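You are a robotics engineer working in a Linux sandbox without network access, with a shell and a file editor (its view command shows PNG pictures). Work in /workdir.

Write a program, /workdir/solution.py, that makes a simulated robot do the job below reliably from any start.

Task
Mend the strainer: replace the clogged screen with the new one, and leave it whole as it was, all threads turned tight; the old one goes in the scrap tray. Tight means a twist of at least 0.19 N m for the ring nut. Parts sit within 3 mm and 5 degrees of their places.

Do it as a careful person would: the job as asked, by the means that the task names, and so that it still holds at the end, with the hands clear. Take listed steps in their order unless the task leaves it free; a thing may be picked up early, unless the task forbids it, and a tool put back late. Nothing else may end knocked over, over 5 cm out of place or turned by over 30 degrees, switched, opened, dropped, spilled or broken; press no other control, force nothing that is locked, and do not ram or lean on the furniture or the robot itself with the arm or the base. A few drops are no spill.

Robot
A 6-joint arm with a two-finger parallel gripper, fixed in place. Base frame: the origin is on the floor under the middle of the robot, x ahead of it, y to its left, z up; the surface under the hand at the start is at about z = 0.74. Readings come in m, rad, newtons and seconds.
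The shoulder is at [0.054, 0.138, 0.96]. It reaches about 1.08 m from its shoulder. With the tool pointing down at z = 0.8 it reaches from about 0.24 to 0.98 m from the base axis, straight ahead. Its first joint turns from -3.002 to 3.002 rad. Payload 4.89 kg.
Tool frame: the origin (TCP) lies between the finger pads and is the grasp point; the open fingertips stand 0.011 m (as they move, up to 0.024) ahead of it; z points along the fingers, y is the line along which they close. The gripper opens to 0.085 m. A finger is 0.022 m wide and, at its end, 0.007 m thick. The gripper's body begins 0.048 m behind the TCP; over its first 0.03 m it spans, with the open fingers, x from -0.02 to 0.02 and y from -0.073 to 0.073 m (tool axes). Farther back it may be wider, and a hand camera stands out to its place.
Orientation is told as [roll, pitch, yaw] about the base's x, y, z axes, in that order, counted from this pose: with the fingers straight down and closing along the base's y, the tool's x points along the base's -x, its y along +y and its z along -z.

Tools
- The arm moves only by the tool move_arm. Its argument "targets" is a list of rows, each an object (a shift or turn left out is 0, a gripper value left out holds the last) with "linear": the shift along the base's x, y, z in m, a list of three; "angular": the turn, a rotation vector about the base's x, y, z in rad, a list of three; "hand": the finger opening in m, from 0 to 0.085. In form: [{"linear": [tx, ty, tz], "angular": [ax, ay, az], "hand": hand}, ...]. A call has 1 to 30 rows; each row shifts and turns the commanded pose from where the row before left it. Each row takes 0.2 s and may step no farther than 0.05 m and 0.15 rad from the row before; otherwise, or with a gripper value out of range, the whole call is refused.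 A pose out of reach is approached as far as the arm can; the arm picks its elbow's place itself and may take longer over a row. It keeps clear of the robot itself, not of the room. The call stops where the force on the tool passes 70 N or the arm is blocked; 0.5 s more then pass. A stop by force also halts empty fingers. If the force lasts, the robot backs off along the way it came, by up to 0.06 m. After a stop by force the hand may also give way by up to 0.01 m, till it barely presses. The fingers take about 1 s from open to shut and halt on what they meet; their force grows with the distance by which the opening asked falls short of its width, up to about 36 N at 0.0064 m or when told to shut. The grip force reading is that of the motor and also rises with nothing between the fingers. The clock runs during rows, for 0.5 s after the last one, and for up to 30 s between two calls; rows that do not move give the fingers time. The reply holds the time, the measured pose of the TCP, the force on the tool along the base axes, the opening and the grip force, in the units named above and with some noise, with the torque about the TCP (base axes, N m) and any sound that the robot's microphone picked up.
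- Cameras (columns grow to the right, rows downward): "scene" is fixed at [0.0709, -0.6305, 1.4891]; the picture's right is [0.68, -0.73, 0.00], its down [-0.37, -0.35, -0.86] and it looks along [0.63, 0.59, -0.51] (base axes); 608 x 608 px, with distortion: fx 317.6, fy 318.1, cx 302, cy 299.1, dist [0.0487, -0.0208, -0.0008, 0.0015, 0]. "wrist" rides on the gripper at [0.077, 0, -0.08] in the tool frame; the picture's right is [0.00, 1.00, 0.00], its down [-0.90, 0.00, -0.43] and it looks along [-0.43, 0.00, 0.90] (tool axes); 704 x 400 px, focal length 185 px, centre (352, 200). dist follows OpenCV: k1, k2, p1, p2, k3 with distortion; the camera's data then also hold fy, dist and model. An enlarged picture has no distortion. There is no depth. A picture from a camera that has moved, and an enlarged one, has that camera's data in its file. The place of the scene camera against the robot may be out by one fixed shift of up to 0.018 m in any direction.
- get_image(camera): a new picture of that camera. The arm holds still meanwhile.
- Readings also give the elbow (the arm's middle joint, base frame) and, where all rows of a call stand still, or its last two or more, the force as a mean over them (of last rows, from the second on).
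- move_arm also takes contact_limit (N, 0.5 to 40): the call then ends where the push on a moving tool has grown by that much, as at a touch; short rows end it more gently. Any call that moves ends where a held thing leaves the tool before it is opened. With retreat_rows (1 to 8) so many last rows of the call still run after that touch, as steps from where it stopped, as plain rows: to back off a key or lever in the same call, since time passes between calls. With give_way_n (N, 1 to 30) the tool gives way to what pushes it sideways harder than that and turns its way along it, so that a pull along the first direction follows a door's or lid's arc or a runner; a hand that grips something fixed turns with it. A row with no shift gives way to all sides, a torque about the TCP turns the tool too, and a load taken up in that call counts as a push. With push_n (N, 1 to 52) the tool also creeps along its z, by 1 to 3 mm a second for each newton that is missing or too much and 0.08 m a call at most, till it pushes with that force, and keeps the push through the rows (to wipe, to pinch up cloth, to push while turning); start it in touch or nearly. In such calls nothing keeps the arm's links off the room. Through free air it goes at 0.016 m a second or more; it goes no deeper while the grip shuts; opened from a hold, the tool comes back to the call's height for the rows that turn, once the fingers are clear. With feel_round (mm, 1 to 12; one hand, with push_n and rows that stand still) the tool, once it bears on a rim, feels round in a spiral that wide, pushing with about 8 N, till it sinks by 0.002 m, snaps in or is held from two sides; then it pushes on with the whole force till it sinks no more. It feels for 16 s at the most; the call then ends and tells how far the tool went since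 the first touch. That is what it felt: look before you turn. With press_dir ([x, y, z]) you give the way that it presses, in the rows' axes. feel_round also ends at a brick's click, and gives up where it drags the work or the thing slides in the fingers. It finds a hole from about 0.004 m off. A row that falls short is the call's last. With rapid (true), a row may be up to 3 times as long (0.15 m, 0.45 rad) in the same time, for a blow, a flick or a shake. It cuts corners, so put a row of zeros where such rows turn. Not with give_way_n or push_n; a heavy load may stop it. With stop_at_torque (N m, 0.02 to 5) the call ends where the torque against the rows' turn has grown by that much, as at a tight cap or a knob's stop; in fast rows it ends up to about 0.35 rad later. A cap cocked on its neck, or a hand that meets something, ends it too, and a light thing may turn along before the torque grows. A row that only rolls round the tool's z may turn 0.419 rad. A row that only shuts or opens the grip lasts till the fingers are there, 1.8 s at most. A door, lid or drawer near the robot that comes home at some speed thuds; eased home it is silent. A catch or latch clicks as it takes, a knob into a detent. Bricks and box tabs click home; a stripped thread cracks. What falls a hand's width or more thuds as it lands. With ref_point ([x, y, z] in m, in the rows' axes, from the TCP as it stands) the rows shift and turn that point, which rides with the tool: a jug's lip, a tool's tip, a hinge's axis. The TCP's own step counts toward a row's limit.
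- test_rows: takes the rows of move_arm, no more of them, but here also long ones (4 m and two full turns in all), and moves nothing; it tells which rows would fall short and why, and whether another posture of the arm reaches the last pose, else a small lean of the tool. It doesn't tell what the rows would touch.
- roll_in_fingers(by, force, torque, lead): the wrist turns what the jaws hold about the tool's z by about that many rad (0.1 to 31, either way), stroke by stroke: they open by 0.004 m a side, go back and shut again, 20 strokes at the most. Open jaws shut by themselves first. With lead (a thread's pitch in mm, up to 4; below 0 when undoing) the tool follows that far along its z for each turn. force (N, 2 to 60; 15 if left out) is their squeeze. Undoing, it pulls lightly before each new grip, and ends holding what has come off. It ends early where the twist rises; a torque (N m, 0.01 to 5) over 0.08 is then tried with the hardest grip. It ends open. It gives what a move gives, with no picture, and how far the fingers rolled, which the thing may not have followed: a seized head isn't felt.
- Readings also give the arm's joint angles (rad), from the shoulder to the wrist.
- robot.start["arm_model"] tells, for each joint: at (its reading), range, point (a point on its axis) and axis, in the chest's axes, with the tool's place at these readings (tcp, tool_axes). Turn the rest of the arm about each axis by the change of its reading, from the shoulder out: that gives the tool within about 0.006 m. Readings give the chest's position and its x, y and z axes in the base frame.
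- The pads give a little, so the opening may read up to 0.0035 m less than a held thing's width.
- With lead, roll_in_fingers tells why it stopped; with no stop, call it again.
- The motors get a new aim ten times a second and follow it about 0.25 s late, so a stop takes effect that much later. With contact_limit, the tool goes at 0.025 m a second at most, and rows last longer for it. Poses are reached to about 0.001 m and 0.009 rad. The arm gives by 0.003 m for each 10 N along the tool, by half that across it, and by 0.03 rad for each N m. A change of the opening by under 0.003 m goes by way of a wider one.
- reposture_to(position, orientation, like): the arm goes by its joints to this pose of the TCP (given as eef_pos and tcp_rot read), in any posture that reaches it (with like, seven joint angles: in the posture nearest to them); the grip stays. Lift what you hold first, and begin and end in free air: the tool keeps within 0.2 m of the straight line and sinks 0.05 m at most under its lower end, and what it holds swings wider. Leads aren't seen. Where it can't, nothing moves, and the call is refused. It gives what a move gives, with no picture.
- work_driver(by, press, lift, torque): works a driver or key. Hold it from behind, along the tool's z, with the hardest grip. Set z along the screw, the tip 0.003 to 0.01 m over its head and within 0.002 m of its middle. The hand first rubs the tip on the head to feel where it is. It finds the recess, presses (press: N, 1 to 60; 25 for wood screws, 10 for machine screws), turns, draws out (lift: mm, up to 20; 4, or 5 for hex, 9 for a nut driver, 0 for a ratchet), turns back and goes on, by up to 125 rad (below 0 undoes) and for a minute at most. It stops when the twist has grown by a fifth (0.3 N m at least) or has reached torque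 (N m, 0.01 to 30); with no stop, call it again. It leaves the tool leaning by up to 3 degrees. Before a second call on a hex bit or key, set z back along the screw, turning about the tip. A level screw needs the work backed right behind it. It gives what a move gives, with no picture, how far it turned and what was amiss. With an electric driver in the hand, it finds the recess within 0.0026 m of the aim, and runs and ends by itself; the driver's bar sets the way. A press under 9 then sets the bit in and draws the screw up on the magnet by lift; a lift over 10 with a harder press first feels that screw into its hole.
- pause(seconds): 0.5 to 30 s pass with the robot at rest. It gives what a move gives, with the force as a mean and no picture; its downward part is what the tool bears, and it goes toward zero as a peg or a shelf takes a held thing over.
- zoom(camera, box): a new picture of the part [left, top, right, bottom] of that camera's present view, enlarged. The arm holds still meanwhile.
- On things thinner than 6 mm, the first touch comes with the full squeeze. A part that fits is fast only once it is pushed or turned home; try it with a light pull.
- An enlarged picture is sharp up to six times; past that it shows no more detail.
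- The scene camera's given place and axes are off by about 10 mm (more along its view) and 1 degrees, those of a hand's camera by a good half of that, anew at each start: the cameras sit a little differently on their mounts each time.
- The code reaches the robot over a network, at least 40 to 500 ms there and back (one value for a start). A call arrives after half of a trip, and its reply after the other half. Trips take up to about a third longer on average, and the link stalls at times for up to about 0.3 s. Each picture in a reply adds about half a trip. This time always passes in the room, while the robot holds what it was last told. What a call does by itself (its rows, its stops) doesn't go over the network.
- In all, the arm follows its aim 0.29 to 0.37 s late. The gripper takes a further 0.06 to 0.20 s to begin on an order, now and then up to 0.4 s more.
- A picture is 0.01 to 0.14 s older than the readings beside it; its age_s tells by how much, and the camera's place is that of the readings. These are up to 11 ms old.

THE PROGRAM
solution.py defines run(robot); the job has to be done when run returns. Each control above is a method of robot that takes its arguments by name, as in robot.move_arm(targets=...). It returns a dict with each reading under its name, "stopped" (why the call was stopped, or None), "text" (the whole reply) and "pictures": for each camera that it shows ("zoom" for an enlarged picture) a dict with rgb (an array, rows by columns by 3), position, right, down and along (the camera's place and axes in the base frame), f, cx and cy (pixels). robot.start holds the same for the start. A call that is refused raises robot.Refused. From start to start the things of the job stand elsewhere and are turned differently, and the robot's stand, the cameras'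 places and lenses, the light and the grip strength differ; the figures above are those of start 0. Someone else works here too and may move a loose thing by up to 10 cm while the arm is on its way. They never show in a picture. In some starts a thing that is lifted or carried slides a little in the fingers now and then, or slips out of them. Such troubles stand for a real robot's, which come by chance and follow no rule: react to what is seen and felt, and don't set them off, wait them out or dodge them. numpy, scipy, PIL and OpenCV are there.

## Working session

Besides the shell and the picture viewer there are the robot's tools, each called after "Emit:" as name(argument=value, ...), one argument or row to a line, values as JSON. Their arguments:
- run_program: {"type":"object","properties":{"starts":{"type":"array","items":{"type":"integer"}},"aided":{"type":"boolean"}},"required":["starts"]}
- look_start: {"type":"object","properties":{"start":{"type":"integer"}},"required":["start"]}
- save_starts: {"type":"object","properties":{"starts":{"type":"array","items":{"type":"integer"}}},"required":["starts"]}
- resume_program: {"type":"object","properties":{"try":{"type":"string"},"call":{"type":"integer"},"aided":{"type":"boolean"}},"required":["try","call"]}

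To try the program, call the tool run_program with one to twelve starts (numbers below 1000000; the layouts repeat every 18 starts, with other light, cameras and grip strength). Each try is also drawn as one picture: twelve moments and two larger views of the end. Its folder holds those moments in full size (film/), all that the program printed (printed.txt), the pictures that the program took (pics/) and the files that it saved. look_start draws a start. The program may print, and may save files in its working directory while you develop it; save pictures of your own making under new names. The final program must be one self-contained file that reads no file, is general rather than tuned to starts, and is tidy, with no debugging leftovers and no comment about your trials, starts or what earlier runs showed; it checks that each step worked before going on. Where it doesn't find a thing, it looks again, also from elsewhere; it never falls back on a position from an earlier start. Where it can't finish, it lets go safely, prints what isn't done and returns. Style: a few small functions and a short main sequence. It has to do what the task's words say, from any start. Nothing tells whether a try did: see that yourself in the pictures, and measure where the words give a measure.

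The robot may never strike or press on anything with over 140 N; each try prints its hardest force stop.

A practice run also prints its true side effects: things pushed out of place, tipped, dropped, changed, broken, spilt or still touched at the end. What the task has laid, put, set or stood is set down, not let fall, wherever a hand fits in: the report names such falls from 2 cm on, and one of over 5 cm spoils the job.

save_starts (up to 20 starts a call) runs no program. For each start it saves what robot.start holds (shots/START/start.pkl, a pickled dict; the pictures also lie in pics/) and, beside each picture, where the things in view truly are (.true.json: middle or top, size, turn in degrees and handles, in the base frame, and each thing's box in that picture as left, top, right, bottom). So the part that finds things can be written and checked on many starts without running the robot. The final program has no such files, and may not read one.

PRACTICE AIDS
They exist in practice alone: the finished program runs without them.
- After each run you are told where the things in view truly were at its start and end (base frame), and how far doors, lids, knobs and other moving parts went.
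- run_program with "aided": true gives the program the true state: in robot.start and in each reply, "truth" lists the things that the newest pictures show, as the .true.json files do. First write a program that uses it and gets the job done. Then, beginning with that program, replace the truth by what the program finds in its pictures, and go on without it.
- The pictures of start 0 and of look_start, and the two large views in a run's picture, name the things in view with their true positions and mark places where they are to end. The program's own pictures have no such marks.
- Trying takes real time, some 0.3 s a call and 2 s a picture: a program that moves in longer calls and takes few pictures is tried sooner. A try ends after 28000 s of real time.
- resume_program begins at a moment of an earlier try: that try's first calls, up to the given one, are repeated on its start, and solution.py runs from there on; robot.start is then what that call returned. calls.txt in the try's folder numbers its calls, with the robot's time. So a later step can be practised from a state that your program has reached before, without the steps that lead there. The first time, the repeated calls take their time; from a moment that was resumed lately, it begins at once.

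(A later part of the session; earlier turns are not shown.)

```bash
cd /workdir; for d in runs/040_*; do echo $d; grep '!!' $d/log.txt | cut -c4- | tr '\n' ';' ; echo; grep lineup $d/log.txt | cut -c10- | tr '\n' ';'; grep -o "fingers rolled: [-0-9.]*" $d/log.txt | cut -c16- | tr '\n' ' '; echo; done; grep -v "match\|lineup" runs/040_start58/log.txt | sed -n '/take_out bowl/,/take_out clogged/p' | cut -c1-260
```

```text
runs/040_start37
bowl ref [0.0, 0.0] -45.0 ring -45.0;axis [0.6632, 0.522, 0.811] [-1.02, -0.13, 0.0];bowl placed [-0.26, -0.53] -44.0 ring ;bowl centred [0.13, -0.12] -44.0 ring ;bowl centred [0.36, 0.77] -44.0 ring ;bowl end [0.59, 0.83] -44.0 ring -43.0;undo 0.31(0.0) 0.35(0.1) 0.31(0.0) 0.33(0.0) 0.27(0.0) 0.29(0.0) 0.03(0.1) -0.02(0.2) 0.07(0.3) 0.15(0.0);
 3 0.16; 0 0.01; 0 0.15; 1 -0.06; 5 0.00; 0 0.17; 0 -0.07; 2 0.05; 0 -0.17; 2 -0.06; 1 0.06; -11.537  -9.425  17.855  1.065  0.0 
runs/040_start39
bowl ref [0.0, 0.0] -45.0 ring -45.0;axis [0.5927, 0.6633, 0.811] [-0.73, -0.07, 0.0];bowl placed [-0.59, -0.71] -45.0 ring ;bowl centred [0.09, -0.37] -45.0 ring ;bowl centred [-0.2, 0.74] -45.0 ring ;bowl end [-0.25, 0.59] -45.0 ring -47.0;undo 0.36(0.0) 0.28(0.0) 0.34(0.1) 0.33(0.0) 0.28(0.0) 0.29(0.0) 0.27(0.1) 0.24(0.0) -0.07(0.6) 0.05(0.2);
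 5 0.16; 6 -0.10; 5 -0.06; 2 -0.03; 0 0.11; 1 0.01; 10 0.07; 7 -0.13; 0 -0.19; 0 -0.13; 6 -0.14; -12.008  -9.25  17.855  1.065  0.244 
runs/040_start40
bowl ref [0.0, 0.0] -45.0 ring -45.0;axis [0.4511, 0.5926, 0.811] [0.41, -0.18, 0.0];bowl placed [0.2, -0.08] -44.0 ring ;bowl centred [0.19, -0.11] -44.0 ring ;bowl centred [0.52, 0.97] -44.0 ring ;bowl end [0.51, 1.21] -44.0 ring -45.0;undo 0.37(0.0) 0.35(0.1) 0.34(0.0) 0.33(0.0) 0.30(0.0) 0.34(0.0) 0.27(0.0) 0.05(0.1) -0.07(0.4) 0.16(0.0);
 8 -0.04; 0 0.08; 4 -0.18; 0 0.16; 2 -0.04; 3 -0.05; 0 -0.05; 5 0.01; 2 -0.07; 0 -0.19; 1 -0.19; -11.886  -9.425  17.855  1.152  0.227 
runs/040_start46
bowl ref [0.0, 0.0] -45.0 ring -45.0;axis [0.5571, 0.5573, 0.811] [0.15, 0.79, 0.0];bowl placed [1.32, 1.28] -45.0 ring ;bowl centred [0.45, 0.52] -45.0 ring ;bowl centred [0.32, 0.37] -44.0 ring ;bowl end [0.46, 0.28] -44.0 ring -44.0;undo 0.37(0.0) 0.36(0.1) 0.36(0.1) 0.32(0.1) 0.29(0.0) 0.29(0.0) 0.01(0.1) -0.01(0.1) -0.04(0.5) 0.22(0.0);
 0 0.19; 6 -0.12; 0 -0.08; 2 0.03; 1 -0.03; 0 -0.12; 0 -0.08; 0 -0.08; 0 0.14; 3 0.15; 0 -0.04; -11.711  -9.425  17.855  1.152  0.0 
runs/040_start50
bowl ref [0.0, 0.0] -45.0 ring -45.0;axis [0.5572, 0.4865, 0.811] [-0.89, 0.45, 0.0];bowl placed [0.28, -0.26] -44.0 ring ;bowl centred [-0.07, -0.16] -44.0 ring ;bowl centred [1.47, 1.98] -44.0 ring ;bowl end [1.2, 1.39] -44.0 ring -100.0;undo 1.01(0.3) 0.74(0.2) 1.12(0.4) 1.10(0.4) 0.71(0.5) 0.77(0.2) 0.93(0.3) 0.72(0.5) 0.43(0.7) 0.66(0.5);
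 0 -0.06; 3 0.16; 3 -0.03; 1 0.02; 0 -0.02; 0 -0.04; 4 -0.08; 10 -0.93; 4 -0.06; 5 -0.03; 8 0.02; -11.537  -9.425  17.855  1.78  0.0 
runs/040_start52
bowl ref [0.0, 0.0] -45.0 ring -45.0;axis [0.5572, 0.6279, 0.811] [-0.5, 0.72, 0.0];bowl placed [0.53, -0.56] -45.0 ring ;bowl centred [0.21, 0.0] -45.0 ring ;bowl centred [0.62, 0.44] -45.0 ring ;bowl end [0.15, 0.18] -45.0 ring -41.0;undo 0.33(0.0) 0.34(0.0) 0.28(0.0) 0.03(0.1) -0.02(0.5) -0.01(0.5) -0.04(0.4) 0.01(0.5) -0.03(0.4) 0.17(0.0);
 6 -0.04; 1 -0.00; 0 -0.03; 0 0.03; 1 -0.16; 3 0.07; 2 0.07; 2 -0.11; 2 -0.07; 4 -0.03; 0 -0.01; -11.711  -9.425  17.855  1.152  0.0 
runs/040_start53
bowl ref [0.0, 0.0] -45.0 ring -45.0;axis [0.5572, 0.4863, 0.811] [-0.41, 0.36, 0.0];bowl placed [0.85, -0.08] -45.0 ring ;bowl centred [0.95, 0.03] -45.0 ring ;bowl centred [1.16, 0.57] -45.0 ring ;bowl end [0.71, 0.28] -45.0 ring 135.0;undo 0.36(0.0) 0.34(0.0) 0.35(0.0) 0.33(0.0) 0.27(0.2) -0.00(0.2) -0.02(0.2) -0.01(0.4) 0.01(0.3) 0.07(0.1);
 2 0.17; 1 -0.19; 10 -0.19; 3 0.04; 0 0.07; 1 -0.15; 3 0.10; 1 0.15; 1 0.15; 1 -0.03; 2 -0.10; -12.008  -12.008  17.855  1.187  0.0 
runs/040_start58
bowl ref [0.0, 0.0] -45.0 ring -45.0;axis [0.4509, 0.5929, 0.811] [-0.36, -0.17, 0.0];164 touch_down the bowl did not come to rest where it should;164 set_down the bowl did not come to rest where it should;171 touch_down the bowl did not come to rest where it should;171 set_down the bowl did not come to rest where it should;191 take_out the fingers did not close on the bowl;bowl placed [0.38, 0.8] -75.0 ring ;bowl centred [0.15, 0.46] -75.0 ring ;bowl centred [0.07, 1.61] -75.0 ring ;bowl end [-0.19, 1.21] -75.0 ring -103.0;undo 0.34(0.0) 0.34(0.0) 0.34(0.1) -0.01(0.1) 0.05(0.3) 0.05(0.2) 0.03(0.2) 0.01(0.0) -0.00(0.3) 0.03(0.0);
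 10 -0.53; 6 0.08; 4 -0.09; 6 0.00; 3 -0.09; 0 -0.17; 3 -0.03; 6 0.10; 7 -0.09; 1 -0.01; 2 -0.17; 4 0.07; -12.008  -9.25  17.855  1.868  0.227 
> 136 take_out bowl
141 move_arm 324.4 [0.3612, 0.4366, 1.06] [-0.004, -0.154, 1.051] [0.4, 0.6, -0.7] 0.0737  []
157 move_arm 351.0 [0.4509, 0.5925, 0.8614] [0.002, 0.0, 1.052] [-0.4, -0.5, 0.0] 0.0364  []
   stages [[0.2, -1.0, -0.7, 1.1, 0.5, 0.2, 0.6], [-1.5, 0.6, -0.6, 0.6, 0.0, -0.1, -0.3]]
> 158 set_down bowl [0.4 0.3 0.7]
> 161 touch_down bowl [0.4 0.3 0.8] 0.012
   inhand bowl [ -0.1   0.2 -14.4] 1
164 move_arm 367.9 [0.3718, 0.343, 0.803] [-0.007, 0.0, 1.052] [0.3, 0.2, -0.6] 0.036 stopped in row 5: the force on the tool changed by as much as was aske []
!! 164 touch_down the bowl did not come to rest where it should
!! 164 set_down the bowl did not come to rest where it should
> 164 let_go
> 164 set_down bowl [0.4 0.3 0.7]
   stages [[-1.8, 0.3], [-0.9, -0.9]]
> 168 touch_down bowl [0.4 0.3 0.8] 0.012
   inhand bowl [  0.3   0.1 -19.7] 0
171 move_arm 381.5 [0.3721, 0.3436, 0.8076] [0.001, 0.002, 1.052] [0.4, -1.2, 0.4] 0.036 stopped in row 3: the force on the tool changed by as much as was aske []
!! 171 touch_down the bowl did not come to rest where it should
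!! 171 set_down the bowl did not come to rest where it should
172 move_arm 383.2 [0.3732, 0.3431, 0.8076] [0.001, 0.002, 1.052] [0.1, 0.8, -0.1] 0.0612  []
   stages [[0.4, 0.6], [-0.5, -0.3]]
> 173 take_out bowl
178 move_arm 396.1 [0.3607, 0.4375, 1.0603] [0.0, -0.152, 1.052] [1.3, 0.3, -0.4] 0.073  []
191 move_arm 418.4 [0.4504, 0.5917, 0.8609] [0.005, -0.002, 1.05] [-0.5, -0.1, 0.2] 0.0235  []
!! 191 take_out the fingers did not close on the bowl
> 191 let_go
192 move_arm 420.3 [0.4504, 0.5917, 0.8609] [0.005, -0.002, 1.05] [0.5, -0.2, -0.7] 0.0485  []
   stages [[1.3, -0.6, 0.3, 0.6, 0.6, -1.6, 1.0], [-0.1, 0.7, 0.7, -0.9, -0.4, -0.4, 0.3]]
> 193 pick_up bowl
194 move_arm 426.1 [0.4512, 0.5919, 0.9396] [0.005, -0.002, 1.05] [0.7, -0.4, 1.1] 0.0735  []
> 194 seek bowl
231 move_arm 479.9 [0.3725, 0.3448, 0.7879] [0.0, 0.0, 1.581] [0.7, -0.1, 0.7] 0.0364  []
   stages [[-1.2, -0.3, -0.7, 0.6, -1.1, 0.6, 0.7, -0.3, -1.1, 0.5, 0.7, -1.6, -0.5, 0.4, 0.6, -0.6, -0.1, 0.2, -0.7, 1.2, 0.5], [-0.3, -0.9, -0.9, -0.6, 0.8, -0.6, -0.4, -0.1, 0.3, -0.6, 1.5, -1.2, 0.5, -0.2, 0.6, 0.3, -0.8, 0.2, 0.6, -0.3, 0.9]]
> 233 set_down bowl [0.4 0.3 0.7]
> 236 touch_down bowl [0.4 0.3 0.8] 0.012
   inhand bowl [-0.8 -0.9 -0.3] 0
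241 move_arm 503.6 [0.372, 0.3442, 0.788] [-0.001, -0.002, 1.046] [-0.2, 0.3, -0.8] 0.0364 stopped in row 5: the force on the tool changed by as much as was aske []
242 move_arm 505.3 [0.3709, 0.3438, 0.7881] [-0.001, -0.002, 1.046] [-0.3, 0.3, -0.9] 0.0618  []
   stages [[-0.3, 0.5, 0.7, 0.1], [-0.1, -0.8, -0.3, -0.2]]
> 247 take_out clogged screen
```

```bash
cd /workdir; python3 - <<'EOF'
import glob,re
n=0
for d in sorted(glob.glob('runs/0*_start*')):
    try: L=open(d+'/log.txt').read()
    except: continue
    m=re.findall(r'inhand ([a-z ]+) \[\s*([-\d.]+)\s+([-\d.]+)\s+([-\d.]+)\s*\] (\d+)',L)
    if not m: continue
    n+=1
    out=[(a,x,y,z,t) for a,x,y,z,t in m if abs(float(x))>2.5 or abs(float(y))>2.5 or int(t)>2 or (abs(float(z))>2 and not(a=='ring nut' and -7<float(z)<-2.5))]
    if out: print(d[5:],out)
print(n)
EOF
grep inhand runs/040_start37/log.txt; sed -n 150,175p runs/040_start58/calls.txt
```

```text
015_start25 [('bowl', '-0.2', '0.3', '-5.3', '1')]
015_start26 [('ring nut', '-0.5', '0.2', '-2.3', '2')]
015_start33 [('ring nut', '0.6', '0.5', '-2.4', '0')]
017_start38 [('ring nut', '0.5', '-0.2', '-2.3', '1')]
017_start43 [('ring nut', '-0.7', '-0.3', '-2.4', '1')]
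017_start44 [('ring nut', '0.6', '0.3', '-2.5', '1')]
018_start46 [('new screen', '-3.2', '-3.2', '-0.3', '0'), ('new screen', '-2.9', '-3.4', '-0.5', '0'), ('bowl', '3.8', '3.3', '0.3', '0'), ('bowl', '3.', '3.4', '0.9', '0'), ('ring nut', '4.8', '4.5', '-0.2', '0'), ('ring nut', '5.', '5.2', '-0.5', '0')]
018_start47 [('new screen', '2.7', '2.', '0.4', '0'), ('bowl', '4.6', '4.3', '-5.3', '1'), ('bowl', '4.7', '4.5', '-4.8', '1'), ('ring nut', '-4.5', '-3.8', '-0.4', '1'), ('ring nut', '-4.4', '-3.9', '-0.6', '10')]
018_start49 [('new screen', '3.8', '3.4', '-0.5', '0'), ('new screen', '2.9', '3.3', '-0.5', '0'), ('bowl', '2.9', '2.6', '-0.5', '0'), ('ring nut', '4.4', '4.6', '0.8', '0'), ('ring nut', '4.4', '5.', '0.1', '0')]
018_start50 [('new screen', '-2.2', '-2.7', '0.3', '0'), ('bowl', '-4.7', '-4.9', '-0.5', '1'), ('bowl', '-4.2', '-4.4', '-0.9', '0'), ('ring nut', '5.3', '4.7', '-0.5', '0'), ('ring nut', '4.7', '5.1', '0.3', '0')]
018_start51 [('new screen', '-4.', '-3.3', '0.3', '1'), ('new screen', '-3.6', '-3.4', '-0.3', '0'), ('ring nut', '-3.8', '-3.1', '-0.2', '0'), ('ring nut', '-3.3', '-3.9', '-1.2', '1')]
018_start52 [('new screen', '3.9', '3.', '0.1', '0'), ('new screen', '3.3', '3.2', '0.1', '0')]
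018_start53 [('new screen', '-4.9', '-4.9', '0.2', '0'), ('new screen', '-4.2', '-4.5', '0.4', '0'), ('bowl', '-2.7', '-2.8', '0.1', '0'), ('ring nut', '-4.3', '-4.3', '-0.6', '0'), ('ring nut', '-4.7', '-4.7', '-0.2', '0')]
018_start54 [('new screen', '5.8', '5.2', '0.3', '0'), ('new screen', '5.3', '4.9', '-0.4', '0'), ('bowl', '3.', '2.4', '-0.3', '0'), ('ring nut', '5.6', '5.1', '-2.1', '0'), ('ring nut', '5.5', '5.4', '-1.7', '1')]
037_start38 [('clogged screen', '0.2', '0.8', '-3.3', '0')]
037_start50 [('ring nut', '0.5', '0.4', '11.3', '0'), ('ring nut', '0.8', '1.4', '2.4', '0')]
037_start55 [('bowl', '-0.5', '-0.3', '-5.5', '0')]
037_start56 [('bowl', '-0.9', '-0.6', '-9.4', '1'), ('bowl', '-0.1', '1.', '-4.3', '1')]
040_start50 [('clogged screen', '0.6', '0.5', '-2.3', '0'), ('bowl', '-0.5', '-1.', '-2.8', '1')]
040_start58 [('bowl', '-0.1', '0.2', '-14.4', '1'), ('bowl', '0.3', '0.1', '-19.7', '0')]
57
   inhand ring nut [-0.5 -1.  -0.6] 1
   inhand bowl [-0.8 -0.9 -0.1] 0
   inhand clogged screen [-0.1  0.   0.8] 0
   inhand new screen [ 0.2 -0.1 -0.9] 0
   inhand bowl [-0.8 -0.6  0. ] 0
   inhand ring nut [ 0.2 -1.   0. ] 0
150 339.9 s move_arm
151 341.4 s move_arm
152 342.9 s move_arm
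153 344.4 s move_arm
154 345.9 s move_arm
155 347.4 s move_arm
156 348.9 s move_arm
157 351.0 s move_arm
158 355.1 s move_arm
159 357.4 s move_arm
160 358.5 s move_arm
161 364.4 s move_arm
162 364.5 s get_image
163 366.4 s move_arm
164 367.9 s move_arm
165 370.2 s move_arm
166 371.3 s move_arm
167 372.4 s move_arm
168 378.3 s move_arm
169 378.4 s get_image
170 380.4 s move_arm
171 381.5 s move_arm
172 383.2 s move_arm
173 389.5 s move_arm
174 391.6 s move_arm
175 393.1 s move_arm
```

View /workdir/runs/040_start58/film.png

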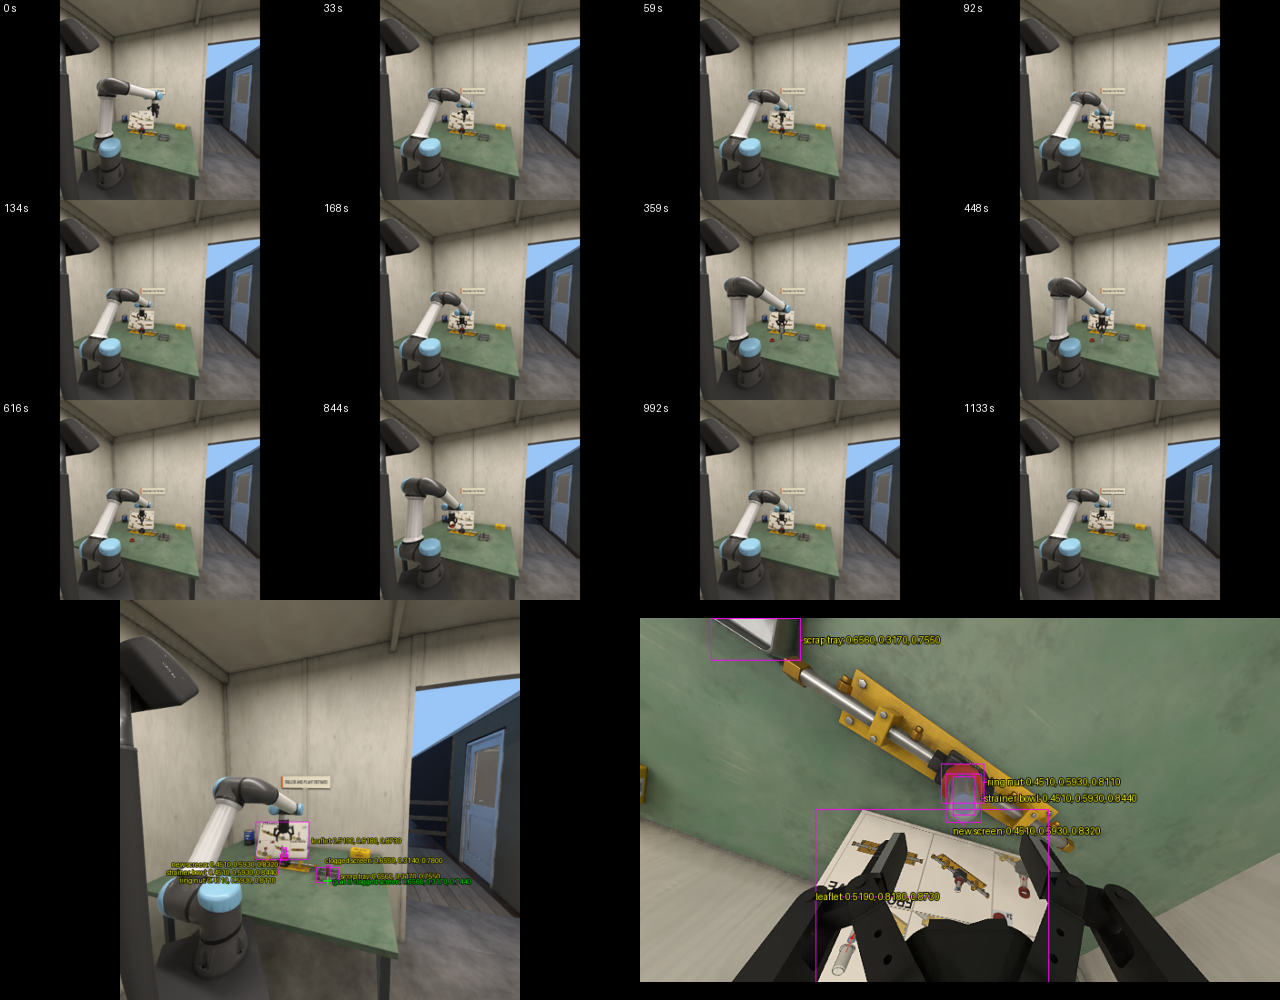

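```bash
cd /workdir; wc -l main.py; cat main.py
```

```text
612 main.py
"""Mend the strainer: ring nut and bowl off, clogged screen to the scrap tray, new screen in,
bowl on, ring nut tight.  Everything is found with the wrist camera.  Units: m, rad, N."""
from collections import namedtuple

import cv2
import numpy as np
from scipy.optimize import least_squares
from scipy.spatial.transform import Rotation

UP = np.array([0.0, 0.0, 1.0])
STILL = {"linear": [0, 0, 0]}
BENCH = 0.74
TRAY_FLOOR = BENCH + 0.004
TRAVEL = BENCH + 0.20       # at this height a held part clears the strainer
LOOKOUT = BENCH + 0.32      # at this height the hand clears the leaflet too
UPRIGHT_REACH = 0.90        # farther from the base than this the hand has to lean outward
OPEN = 0.085
LOWEST = BENCH + 0.091      # any lower over the strainer and the palm meets the bowl
THREAD = 0.009              # how far the ring nut travels on its thread
PITCH_MM = 3
TWIST = 0.45                # N m; the ring nut is tight from 0.19 on
FLATS = np.pi / 12          # turned this far from across the pipe, the pads lie flat on nut and bowl

# Places to look from: ahead of the strainer, to its left (and height, turn of the hand).
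LOOKOUTS = [(-0.18, 0), (-0.1, 0.2), (-0.1, -0.2), (-0.32, 0), (-0.04, 0.08)]
CLOSE_VIEWS = [(-0.04, 0, 0.28, 0), (-0.05, 0.12, 0.19, 0), (0, 0.04, 0.19, 1.5),
               (0, 0, 0.18, 0), (0, -0.04, 0.19, -1.5), (-0.05, -0.12, 0.19, 0)]
GRIP_TURNS = np.radians([0, 0, 30, -30, 0, 60])     # in one attempt at a step after another


class Mishap(Exception):
    """A step did not work out."""


def need(found, name):
    if found is None:
        raise Mishap(f"found no {name}")
    return found


def at(point, z):
    return np.array([point[0], point[1], z])


def heading(angle):
    return np.array([np.cos(angle), np.sin(angle), 0.0])


def apart(a, b):
    return np.hypot(a[0] - b[0], a[1] - b[1])


def lean_for(*points):
    reach = max(np.hypot(p[0], p[1]) for p in points)
    return float(np.clip((reach - UPRIGHT_REACH) / 0.3, 0, 0.45))


# ---------------------------------------------------------------- seeing

# Tints, each scaled so that a step of 1 is a clear edge.
def red(r, g, b):
    return np.maximum(r - 1.5 * g, 0) / (r + g + b + 30) / 0.15


def blue(r, g, b):
    return np.maximum(b - np.maximum(r, g), 0) / (r + g + b + 30) / 0.15


def brown(r, g, b):
    return (r - g) / (r + g + b + 30) / 0.08


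def yellow(r, g, b):
    return (np.minimum(r, g) - b) / (r + g + b + 30) / 0.2


def green(r, g, b):
    return (g - (r + b) / 2) / (r + g + b + 30) / 0.05


def milky(r, g, b):
    return (np.log(b + 15) - 0.75 * np.log(g + 15)) / 0.04


# grip: height of the TCP over the part's middle; seat: height of that middle in the strainer;
# drums: the cylinders (radius, from, to) that show the tint; sure: the least score of a match.
Part = namedtuple("Part", "name width height grip seat tint drums sure")
RING = Part("ring nut", 0.057, 0.020, 0.015, BENCH + 0.071, red, [(0.028, -0.010, 0.010)], 0.35)
BOWL = Part("bowl", 0.038, 0.064, 0.016, BENCH + 0.104, milky,
            [(0.023, -0.032, -0.029), (0.0187, -0.029, 0.028), (0.0145, 0.0275, 0.0275)], 0.45)
OLD = Part("clogged screen", 0.024, 0.072, 0.029, BENCH + 0.092, brown, [(0.012, -0.036, 0.036)], 0.4)
NEW = Part("new screen", 0.024, 0.072, 0.029, BENCH + 0.092, blue, [(0.012, 0.028, 0.036)], 0.5)


class View:
    """A picture, with the camera's place corrected by how it sits on its mount."""

    def __init__(self, picture, mount):
        given = np.column_stack([picture["right"], picture["down"], picture["along"]])
        self.picture = picture
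        self.eye = picture["position"] + given @ mount[:3]
        self.axes = given @ Rotation.from_rotvec(mount[3:]).as_matrix()

    def pixels(self, points):
        rays = (points - self.eye) @ self.axes
        flat = rays[..., :2] / np.maximum(rays[..., 2:], 1e-3)
        return flat * self.picture["f"] + [self.picture["cx"], self.picture["cy"]]

    def scale(self, point):
        """Pixels to the metre at the point."""
        return self.picture["f"] / np.linalg.norm(point - self.eye)

    def tinted(self, tint, blur=0.6):
        image = tint(*self.picture["rgb"].astype(np.float32).transpose(2, 0, 1))
        return cv2.GaussianBlur(image, (0, 0), max(blur, 0.6))

    def sample(self, image, points):
        return cv2.remap(image, self.pixels(points).astype(np.float32), None, cv2.INTER_LINEAR,
                         borderValue=np.nan)

    def plan(self, tint, points):
        return self.sample(self.tinted(tint), points)


def grid(centre, span, step):
    ticks = np.arange(-span, span + step / 2, step)
    x, y = np.meshgrid(ticks, ticks)
    return centre + np.stack([x, y, 0 * x], -1)


def blobs(mask, points):
    """The points of each patch in a mask, largest patch first."""
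    _, labels, stats, _ = cv2.connectedComponentsWithStats(mask.astype(np.uint8))
    order = 1 + np.argsort(-stats[1:, cv2.CC_STAT_AREA])
    return [points[labels == i] for i in order[:12]]


def find_strainer(view):
    """The red ring nut over the long yellow plate: its middle, and the heading across the plate."""
    step = 0.004
    points = grid(at(view.eye, RING.seat), 0.9, step)
    for ring in blobs(view.plan(red, points) > 0.7, points):
        if not 0.0005 < len(ring) * step ** 2 < 0.006:
            continue
        around = grid(at(ring.mean(0), BENCH + 0.01), 0.28, step)
        mask = cv2.morphologyEx(np.uint8(view.plan(yellow, around) > 0.7), cv2.MORPH_CLOSE, np.ones((9, 9)))
        for plate in blobs(mask, around)[:2]:
            spread, axes = np.linalg.eigh(np.cov(plate[:, :2].T, bias=True))
            if spread[1] > max(0.07 ** 2, 9 * spread[0]) and apart(plate.mean(0), ring.mean(0)) < 0.1:
                across = axes[:, 0] * np.sign(axes[:, 0] @ ring[0, :2])
                return ring.mean(0), np.arctan2(across[1], across[0])
    return None


def bare_bench(view, points):
    greenness = np.nan_to_num(view.plan(green, points))
    level = np.median(np.append(greenness[greenness > 0.6], 1))
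    return (greenness > 0.55 * level) & (view.plan(yellow, points) < 0.6)


def find_tray(view, strainer):
    """The middle of the grey, tray-sized patch on the bench and whether the clogged screen is in it."""
    step = 0.004
    points = grid(at(strainer, BENCH + 0.028), 0.65, step)
    disc = cv2.getStructuringElement(cv2.MORPH_ELLIPSE, (19, 19))
    things = cv2.morphologyEx(np.uint8(~bare_bench(view, points)), cv2.MORPH_OPEN, disc)
    for patch in blobs(things, points):
        sides = cv2.minAreaRect(patch[:, :2].astype(np.float32))[1]
        if 0.095 < min(sides) and max(sides) < 0.17 and len(patch) * step ** 2 > 0.8 * sides[0] * sides[1]:
            if abs(np.median(view.plan(yellow, patch[None]))) < 0.6:
                inner = grid(at(patch.mean(0), TRAY_FLOOR + OLD.width / 2), 0.04, step)
                return patch.mean(0), (view.plan(brown, inner) > 1.1).sum() * step ** 2 > 0.0002
    return None


def find_room(view, wish):
    """A spot near the wished one with bare bench all round it, or None."""
    step = 0.005
    points = grid(at(wish, BENCH), 0.35, step)
    clear = cv2.distanceTransform(np.uint8(bare_bench(view, points)), cv2.DIST_L2, 5) * step
    clear[np.linalg.norm(points[..., :2], axis=-1) > UPRIGHT_REACH - 0.1] = 0
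    merit = np.minimum(clear, 0.11) - 0.2 * np.linalg.norm(points - at(wish, BENCH), axis=-1)
    best = np.unravel_index(merit.argmax(), merit.shape)
    return points[best] if clear[best] > 0.06 else None


def outline_score(view, image, part, centres, gap):
    """For the part standing at each centre, the mean step of the tint across its outline."""
    def edge(offsets, outward):
        points = centres[:, None] + offsets
        inside, outside = (view.sample(image, points + s * gap * outward) for s in (-1, 1))
        return np.nan_to_num(np.tanh(inside - outside))

    radial = np.array([heading(a) for a in np.linspace(0, 2 * np.pi, 36, endpoint=False)])
    eye = view.eye - centres
    across = eye * [1, 1, 0]
    far = np.linalg.norm(across, axis=1, keepdims=True) + 1e-9
    total = length = 0
    for radius, low, high in part.drums:
        facing = eye @ radial.T > radius
        for level, sign in ((low, -1), (high, 1)):
            rim = (facing ^ ((eye[:, 2:] - level) * sign > 0)) * 2 * np.pi * radius / len(radial)
            total += (rim * edge(radius * radial + level * UP, radial + 0.5 * sign * UP)).sum(1)
            length += rim.sum(1)
        cos = np.minimum(radius / far, 1)
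        sin = np.sqrt(1 - cos ** 2)
        flank = (high - low) * (sin * far)[:, 0] / np.linalg.norm(eye, axis=1)
        for sign in (-1, 1):
            normal = ((cos * across + sign * sin * np.cross(UP, across)) / far)[:, None]
            total += flank * edge(radius * normal + np.linspace(low, high, 10)[1:-1, None] * UP, normal).mean(1)
            length += flank
    return total / length


def match(view, part, centres):
    """Where, among or close by the given centres, the part's outline fits best, and how well."""
    for gap in (0.004, 0.002, 0.001):
        centres = centres.reshape(-1, 3)
        image = view.tinted(part.tint, 0.6 * gap * view.scale(centres.mean(0)))
        scores = np.concatenate([outline_score(view, image, part, batch, gap)
                                 for batch in np.array_split(centres, len(centres) // 2000 + 1)])
        peak = np.linalg.norm(centres - centres[scores.argmax()], axis=1) < 2 * gap
        weights = (np.maximum(scores - 0.95 * scores.max(), 0) + 1e-12) * peak
        centre = weights @ centres / weights.sum()
        centres = grid(centre, gap, gap / 8)
    return centre, scores.max()


def find_standing(view, part, strainer):
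    """The likeliest place of the part among all those with some bare bench round them."""
    points = grid(at(strainer, BENCH), 0.5, 0.003)
    likely = cv2.blur(np.float32(bare_bench(view, points)), (33, 33)) > 0.25
    return match(view, part, points[likely] + part.height / 2 * UP)[0] if likely.any() else None


def calibrate(pictures, centre):
    """The camera's mount and the ring nut's middle that make all pictures of the nut agree."""
    def misses(x):
        middle = at(x[6:], centre[2])
        errors = [(View(v.picture, x[:6]).pixels(middle) - pixel) / v.scale(middle) for v, pixel in seen]
        return np.r_[np.ravel(errors) / 0.0003, x[:3] / 0.006, x[3:6] / 0.012]

    mount = np.zeros(6)
    for span in (0.036, 0.006):
        views = [View(picture, mount) for picture in pictures]
        seen = [(view, view.pixels(match(view, RING, grid(centre, span, 0.003))[0])) for view in views]
        fit = least_squares(misses, np.r_[mount, centre[:2]], loss="soft_l1", x_scale=0.001)
        mount, centre = fit.x[:6], at(fit.x[6:], centre[2])
    if np.abs(fit.fun).max() > 5:
        raise Mishap("the pictures of the ring nut disagree")
    return mount, centre


# ---------------------------------------------------------------- moving

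class Arm:
    def __init__(self, robot):
        self.robot = robot
        self.now = robot.start
        self.mount = np.zeros(6)
        self.held = None

    @property
    def position(self):
        return np.array(self.now["eef_pos"])

    @property
    def attitude(self):
        """Roll, pitch and yaw, the yaw counted through full turns of the wrist."""
        roll, pitch, yaw = self.now["tcp_rot"]
        joints = self.now["joint angles"]
        return np.array([roll, pitch, yaw + 2 * np.pi * round((joints[0] - joints[6] - yaw) / (2 * np.pi))])

    def has(self, part):
        return abs(self.now["gripper_width"] - part.width) < 0.0045

    def go(self, point, yaw=None, lean=0.0, step=0.04, **touch):
        """Move in a straight line.  With a contact_limit, tells whether the hand touched something."""
        start, shift = self.attitude, point - self.position
        end = start if yaw is None else np.array([0, -lean, yaw])
        count = 1 + int(max(np.linalg.norm(shift) / step, np.abs(end - start).sum() / 0.14))
        path = Rotation.from_euler("xyz", np.linspace(start, end, count + 1))
        rows = [{"linear": (shift / count).tolist(), "angular": turn.tolist()}
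                for turn in (path[1:] * path[:-1].inv()).as_rotvec()] + [STILL]
        for first in range(0, len(rows), 30):
            self.now = self.robot.move_arm(targets=rows[first:first + 30], **touch)
            if self.held and not self.has(self.held):
                raise Mishap(f"the {self.held.name} has left the fingers")
            if self.now["stopped"] and not touch:
                raise Mishap(f"the arm was stopped: {self.now['stopped']}")
            if self.now["stopped"]:
                return True
        return False

    def rise(self, height=TRAVEL):
        if self.position[2] < height - 0.005:
            self.go(at(self.position, height), step=0.02)

    def travel(self, point, yaw=None, lean=0.0):
        """Up, across and down."""
        self.rise(max(point[2], TRAVEL))
        self.go(at(point, self.position[2]), yaw, lean)
        self.go(point, yaw, lean)

    def lower(self, point, force=4):
        """Come down in short stages, each halving the sideways error; tells of a touch."""
        for z in np.arange(point[2], self.position[2] - 0.002, 0.008)[::-1]:
            if self.go(at((point + self.position) / 2, z), step=0.002, contact_limit=force):
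                return True
        if np.linalg.norm(self.position - point) > 0.006:
            raise Mishap("the hand does not reach the place")
        return False

    def line_up(self, point):
        """Centre the pads on the point.  The joints stick in tiny moves, so each one takes a run-up."""
        for _ in range(10):
            across = Rotation.from_euler("xyz", self.attitude).apply([0, 1, 0])
            miss = (point - self.position) @ across
            if abs(miss) < 0.0002:
                return
            out, back = ({"linear": (way * across).tolist()} for way in (0.003, 0.6 * miss - 0.003))
            self.now = self.robot.move_arm(targets=[out, STILL, back, STILL])

    def fingers(self, width):
        self.held = None
        self.now = self.robot.move_arm(targets=[{"hand": min(width, OPEN)}, STILL, STILL])

    def grip(self, part):
        self.fingers(0)
        if not self.has(part):
            raise Mishap(f"the fingers did not close on the {part.name}")
        self.held = part

    def roll(self, angle, **limit):
        """Turn the ring nut; returns why the turning stopped, or an empty string."""
        self.held = None
        self.now = self.robot.roll_in_fingers(by=angle, force=20, lead=PITCH_MM * int(np.sign(angle)), **limit)
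        return self.now["stopped"] or ""

    def look(self, point=None, radius=0.06):
        """A view from the wrist, enlarged round the point if there is one and it is in sight."""
        view = View(self.robot.get_image(camera="wrist")["pictures"]["wrist"], self.mount)
        if point is None:
            return view
        middle, half = view.pixels(point), radius * view.scale(point)
        box = np.clip([middle - half, middle + half], 0, view.picture["rgb"].shape[1::-1]).astype(int)
        if np.min(box[1] - box[0]) < half:
            return view
        return View(self.robot.zoom(camera="wrist", box=box.ravel().tolist())["pictures"]["zoom"], self.mount)


# ---------------------------------------------------------------- the job

class Job:
    def __init__(self, robot):
        self.arm = Arm(robot)
        self.axis = self.yaw = None     # of the strainer; the yaw faces it across its pipe
        self.fitted = {"ring nut", "bowl", "clogged screen"}
        self.places = {}                # where parts were last seen or left on the bench
        self.room = None                # a free spot for the part in hand
        self.turn = self.lean = 0.0

    def beside(self, ahead, left, z):
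        return at(self.axis + ahead * heading(self.yaw) + left * heading(self.yaw + np.pi / 2), z)

    def search(self, finder):
        """Look over the bench from one place after another till the finder has something."""
        for ahead, left in LOOKOUTS:
            self.arm.travel(self.beside(ahead, left, LOOKOUT), self.yaw, 0.15)
            found = finder(self.arm.look())
            if found is not None:
                return found
        return None

    def spot(self, part, guess, span=0.015):
        """The part's middle, if a close look shows it near the guess."""
        if guess is None:
            return None
        centre, score = match(self.arm.look(guess), part, grid(guess, span, 0.003))
        return centre if score > part.sure else None

    def seek(self, part):
        return self.search(lambda view: self.spot(part, find_standing(view, part, self.axis)))

    def seek_tray(self):
        return need(self.search(lambda view: find_tray(view, self.axis)), "scrap tray")

    def sight_strainer(self):
        """Look round from places in front of the robot, well clear of the masts at its sides."""
        arm = self.arm
        arm.fingers(OPEN)
        nearest = np.clip(np.arctan2(arm.position[1], arm.position[0]), -0.7, 0.7)
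        for bearing in (nearest, 0.4, -0.4):
            stand = at(0.55 * heading(bearing), LOOKOUT + 0.04)
            arm.travel(stand)
            for turn in (0, 0.7, -0.7):
                arm.go(stand, bearing + turn, 0.4)
                found = find_strainer(arm.look())
                if found:
                    return found
        raise Mishap("found no strainer")

    def survey(self):
        self.axis, self.yaw = self.sight_strainer()
        self.axis, across = need(self.search(find_strainer), "strainer")
        self.yaw = across + FLATS
        pictures = []
        for ahead, left, height, turn in CLOSE_VIEWS:
            self.arm.travel(self.beside(ahead, left, BENCH + height), self.yaw + turn)
            pictures.append(self.arm.look(self.axis).picture)
        self.arm.mount, self.axis = calibrate(pictures, self.axis)
        self.places[NEW.name] = need(self.seek(NEW), NEW.name)

    def feel_axis(self):
        """Closing on the fixed ring nut draws the hand onto its axis, one direction at a time."""
        for turn in (-np.pi / 2, 0):
            self.grip_fitted(RING, turn)
            across = heading(self.yaw + turn + np.pi / 2)
            self.axis = self.axis + (self.arm.position - self.axis) @ across * across
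            self.release()

    def unscrew(self):
        for _ in range(4):
            if "come off" in self.arm.roll(-12):
                return self.arm.grip(RING)
            self.arm.lower(at(self.axis, LOWEST))
        raise Mishap("the ring nut does not come off")

    def grip_fitted(self, part, turn=0.0):
        """Close the fingers on a part that sits in the strainer."""
        arm, height = self.arm, max(part.seat + part.grip, LOWEST)
        arm.fingers(part.width + 0.035)
        arm.travel(at(self.axis, BENCH + 0.17), self.yaw + turn, self.lean)
        if arm.lower(at(self.axis, height)) and arm.position[2] > height + 0.01:
            raise Mishap(f"something is in the way of the {part.name}")
        arm.line_up(at(self.axis, part.seat - part.height / 2))
        arm.grip(part)

    def take_out(self, part):
        wish = self.beside(-0.16, 0, BENCH)
        self.room = need(self.search(lambda view: find_room(view, wish)), "free spot")
        self.fitted.discard(part.name)
        self.grip_fitted(part)
        self.fitted.add(part.name)
        if part is RING:
            self.unscrew()

    def approach(self, part, centre):
        """Bring the fingers round a standing part, looking at every stage; None if it is gone."""
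        arm = self.arm
        arm.travel(at(centre, TRAVEL), self.yaw + self.turn, self.lean)
        centre = self.spot(part, centre, 0.03)
        if centre is not None:
            arm.go(at(centre, arm.position[2]))
        for height in (part.height / 2 + 0.035, part.grip):
            if centre is not None and arm.lower(centre + height * UP):
                raise Mishap(f"something is in the way of the {part.name}")
            centre = self.spot(part, centre, 0.003)
        return centre

    def pick_up(self, part):
        """Close the fingers on a part that stands on the bench; False if it is not to be seen there."""
        for _ in range(4):
            self.arm.fingers(part.width + 0.035)
            centre = self.places.pop(part.name) if part.name in self.places else self.seek(part)
            if centre is None:
                return False
            self.lean = lean_for(centre)
            centre = self.approach(part, centre)
            if centre is not None:
                if apart(centre, self.arm.position) > 0.001:
                    self.arm.go(centre + part.grip * UP, step=0.002)
                self.places[part.name] = self.room = centre
                self.arm.grip(part)
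                return True
        raise Mishap(f"lost sight of the {part.name}")

    def take(self, part):
        """Lift the part off the bench or out of the strainer."""
        if part.name in self.fitted or not self.pick_up(part):
            self.take_out(part)
        if self.arm.go(at(self.arm.position, TRAVEL), step=0.005, contact_limit=10):
            raise Mishap(f"the {part.name} does not lift freely")

    def touch_down(self, part, middle, slack=0.008, force=4):
        """Lower the held part till it bears, which has to be with its middle at the given point."""
        height = middle[2] + part.grip
        touched = self.arm.lower(at(middle, height - slack), force)
        if not touched or self.arm.position[2] > height + slack:
            raise Mishap(f"the {part.name} did not come to rest where it should")

    def release(self):
        self.arm.fingers(self.arm.now["gripper_width"] + 0.025)
        self.arm.rise()

    def set_down(self, part, spot):
        middle = spot + part.height / 2 * UP
        self.arm.travel(at(spot, TRAVEL), self.yaw, self.lean)
        self.arm.go(middle + (part.grip + 0.03) * UP, step=0.005, contact_limit=4)
        self.touch_down(part, middle, 0.012)
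        self.fitted.discard(part.name)
        self.places[part.name] = middle
        self.release()

    def remove(self, part):
        self.lean = 0.0
        self.take(part)
        self.set_down(part, at(self.room, BENCH))

    def scrap(self):
        tray, scrapped = self.seek_tray()
        if not scrapped:
            self.lean = lean_for(tray)
            self.take(OLD)
            self.set_down(OLD, at(tray, TRAY_FLOOR))
            if not self.seek_tray()[1]:
                raise Mishap("the clogged screen is not in the tray")

    def insert(self, part, rest, force=4):
        self.take(part)
        self.arm.travel(at(self.axis, TRAVEL), self.yaw, self.lean)
        self.touch_down(part, at(self.axis, rest), force=force)
        self.fitted.add(part.name)

    def confirm(self, part):
        """Seen from the side, a part that stands too high looks off the strainer's axis."""
        self.arm.travel(self.beside(-0.05, 0.12, TRAVEL), self.yaw)
        centre = self.spot(part, at(self.axis, part.seat))
        if centre is None or apart(centre, self.axis) > 0.0025:
            raise Mishap(f"the {part.name} is not seated")

    def fit_screen(self):
        self.insert(NEW, NEW.seat, force=10)
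        self.release()
        self.confirm(NEW)

    def fit_bowl(self):
        self.lean = 0.0
        self.insert(BOWL, BOWL.seat)
        self.release()

    def centre_bowl(self):
        """The bowl sits loose, so a grip from each side brings it onto the axis."""
        for turn in (-np.pi / 2, 0):
            self.grip_fitted(BOWL, turn)
            self.release()

    def start_ring(self):
        """Put the ring nut over the bowl and run it down till it is nearly home."""
        self.lean = 0.0
        if RING.name not in self.fitted:
            self.centre_bowl()
        self.insert(RING, RING.seat + THREAD)
        self.arm.fingers(OPEN)
        self.arm.go(at(self.axis, LOWEST + THREAD + 0.001), step=0.002, contact_limit=4)
        self.arm.roll(2 * np.pi * THREAD * 1000 / PITCH_MM - 1, torque=TWIST)
        self.arm.fingers(OPEN)

    def tighten(self):
        """The ring nut is tight once it has stood up to the twist twice running."""
        self.centre_bowl()
        self.grip_fitted(RING)
        stops = []
        while stops[-2:] != [True, True]:
            if len(stops) == 6:
                raise Mishap("the ring nut did not come tight")
            self.arm.fingers(OPEN)
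            self.arm.go(at(self.axis, LOWEST + 0.001), step=0.002, contact_limit=4)
            stops.append("rose to the torque" in self.arm.roll(4, torque=TWIST))
        self.arm.fingers(OPEN)
        self.confirm(RING)

    def draw_back(self):
        self.arm.travel(self.beside(*LOOKOUTS[0], LOOKOUT), self.yaw)

    def let_go(self):
        """Stand whatever is in the hand on the bench, open the fingers and draw back."""
        arm = self.arm
        try:
            if arm.held and arm.has(arm.held):
                self.set_down(arm.held, at(self.room, BENCH))
        except Mishap as mishap:
            print(f"While letting go: {mishap}")
        arm.fingers(arm.now["gripper_width"] + 0.025)
        arm.go(at(arm.position, max(arm.position[2], TRAVEL)), step=0.005, contact_limit=15)

    def attempt(self, name, step):
        for self.turn in GRIP_TURNS:
            try:
                step()
                return True
            except (Mishap, self.arm.robot.Refused) as mishap:
                print(f"{name}: {mishap}")
                self.let_go()
        return False


def run(robot):
    job = Job(robot)
    steps = [("find the strainer and the new screen", job.survey),
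             ("feel for the strainer's axis", job.feel_axis),
             ("take the ring nut off", lambda: job.remove(RING)),
             ("take the bowl off", lambda: job.remove(BOWL)),
             ("put the clogged screen in the scrap tray", job.scrap),
             ("fit the new screen", job.fit_screen),
             ("fit the bowl", job.fit_bowl),
             ("screw the ring nut on", job.start_ring),
             ("tighten the ring nut", job.tighten),
             ("draw the hand back", job.draw_back)]
    while steps and job.attempt(*steps[0]):
        steps.pop(0)
    print("Not done: " + "; ".join(name for name, _ in steps) if steps else "The strainer is mended.")
```

```bash
cd /workdir; cat harness.py; echo ------; cat inj3.py; echo ------; cat ana2.py; ls runs | tail -20
```

```text
# ===== dev harness =====
import pickle as _pk
_run=run; _match=match; _L=open('log.txt','w'); _M=[]; _V=[]; _T={}
np.set_printoptions(precision=1,suppress=True,linewidth=200)
def _log(*a): print(*a,file=_L,flush=True)
class _Proxy:
    def __init__(s,r): s._r=r; s.start=r.start; s.Refused=r.Refused; s.n=0; s.last=r.start
    def __getattr__(s,name):
        fn=getattr(s._r,name)
        def call(**kw):
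            r=fn(**kw); s.n+=1; s.last=r
            for t in r.get('truth') or []: _T[t['name']]=t
            if name in('get_image','zoom'): _V.append(dict(n=s.n,name=name,truth=dict(_T),now=[t['name'] for t in r.get('truth') or []],mount=_J[0].arm.mount,tcp=_J[0].arm.position,held=_J[0].arm.held and _J[0].arm.held.name,axis=_J[0].axis))
            if r['stopped'] or name=='roll_in_fingers' or any('hand' in x for x in kw.get('targets',[])) or 'heard' in r['text'] or 'sound' in r['text']:
                _log(s.n,name,r['time_s'],r['eef_pos'],r['tcp_rot'],r['contact_force'],r['gripper_width'],(r['stopped'] or '')[:70],[x for x in r['text'].split('chest axes')[-1].split('\n')[1:] if not x.startswith('stopped')])
            return r
        return call
def _true(part):
    t=_T.get({'bowl':'strainer bowl'}.get(part.name,part.name))
    return None if t is None or 'centre' not in t else t
def match(view,part,cs):
    c,s=_match(view,part,cs); t=_true(part); centre=None; span=cs.size//3
    _log('   match',_P.n,part.name,span,'%.2f'%s,None if t is None else ((c-t['centre'])*1000,t['tilt']))
    _M.append(dict(n=_P.n,part=part.name,guess=centre,span=span,mount=_J[0].arm.mount,truth=dict(_T),found=c,score=s))
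    return c,s
_J=[]
def _wrap(name,pre=None):
    f=getattr(Job,name)
    def g(self,*a,**k):
        if not _J: _J.append(self)
        _log('>',_P.n,name,*[getattr(x,'name',x) for x in a if not callable(x)])
        if pre: pre(self,*a)
        try: return f(self,*a,**k)
        except Mishap as e:
            _log('!!',_P.n,name,e); raise
    setattr(Job,name,g)
def _inhand(self,part,*a):
    _P.get_image(camera='wrist'); t=_true(part)
    if t: _log('   inhand',part.name,(t['centre']-self.arm.position+part.grip*UP)*1000,t['tilt'])
for _n in ('survey','take_out','pick_up','seek','set_down','insert','confirm','let_go'): _wrap(_n)
_wrap('touch_down',_inhand)
_go=Arm.go
def _go2(self,point,*a,**k):
    r=_go(self,point,*a,**k)
    if k.get('step')==0.002: _E.append((self.position-_TG[0])[:2]*1000)
    elif _E: _log('   stages',np.array(_E).T.round(1).tolist()); _E.clear()
    return r
_E=[]; Arm.go=_go2; _TG=[0]; _lo=Arm.lower
def _lo2(self,p,*a,**k):
    _TG[0]=p; return _lo(self,p,*a,**k)
Arm.lower=_lo2
def run(robot):
    global _P
    _P=_Proxy(robot)
    try: _run(_P)
    finally: _pk.dump((_M,_V),open('matches.pkl','wb'))
------

# ===== bowl offset and twist against angle =====
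_run2=run; _ref=[]
def _tru(name): return [t for t in _P.get_image(camera='wrist')['truth'] if t['name']==name][0]
def _meas(job,tag):
    job.arm.travel(at(job.axis,TRAVEL),job.yaw); b=job.spot(BOWL,at(_ref[1] if _ref else job.axis,BOWL.seat))
    if not _ref: _ref.extend([b,job.axis])
    _log('!! bowl',tag,((b-_ref[0])[:2]*1000).round(2).tolist(),_tru('strainer bowl')['yaw'],'ring',_tru('ring nut')['yaw'] if tag in('ref','end') else '')
def _after(name,tag):
    f=getattr(Job,name)
    def g(self,*a):
        a0=self.axis; r=f(self,*a); _meas(self,tag)
        if tag=='ref': _log('!! axis',self.axis.round(4).tolist(),((self.axis-a0)*1000).round(2).tolist())
        return r
    setattr(Job,name,g)
_after('feel_axis','ref'); _after('fit_bowl','placed'); _after('centre_bowl','centred')
_lu=Arm.line_up
def _lu2(self,p):
    n=_P.n; _lu(self,p); _log('   lineup',_P.n-n,'%.2f'%((p-self.position)@Rotation.from_euler("xyz", self.attitude).apply([0, 1, 0])*1000))
Arm.line_up=_lu2
def run(robot):
    _run2(robot)
    job=_J[0]; arm=job.arm; job.lean=0
    _meas(job,'end'); y=_tru('ring nut')['yaw']
    job.grip_fitted(RING,np.radians((y+15-np.degrees(job.yaw)+15)%30-15)); o=[]
    for i in range(10):
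        r=robot.move_arm(targets=[dict(angular=[0,0,0.03]),STILL,STILL]); o.append('%.2f(%.1f)'%(-r['moment'][2],np.hypot(*r['moment'][:2])))
    _log('!! undo',*o)
    arm.now=r; arm.fingers(OPEN); arm.rise()
------
import pickle,glob,sys,re
for d in sorted(sum((glob.glob(f'runs/{a}_start*') for a in sys.argv[1:]),[])):
    try: M,V=pickle.load(open(d+'/matches.pkl','rb'))
    except Exception as e: print(d,'no'); continue
    log=open(d+'/log.txt').read()
    on=[v for v in V if v['held']=='ring nut' and 'ring nut' in v['now'] and v['truth']['ring nut']['centre'][2]>0.85]
    last=V[-1]['truth']
    a=on[-1]['truth']['ring nut']['yaw'] if on else None
    r=last['ring nut']; b=last['strainer bowl']
    rolls=re.findall(r'fingers rolled: ([\d.]+)',log)
    print(d[5:],'on',a,'end',r['yaw'],'diff',None if a is None else (r['yaw']-a+180)%360-180,'z',r['centre'][2],'bowl',b['yaw'],[round((x-y)*1000) for x,y in zip(b['centre'][:2],r['centre'][:2])],rolls)
035_start55
036_start55
037_start34
037_start38
037_start42
037_start50
037_start51
037_start55
037_start56
037_start58
038_start55
039_start55
040_start37
040_start39
040_start40
040_start46
040_start50
040_start52
040_start53
040_start58
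```

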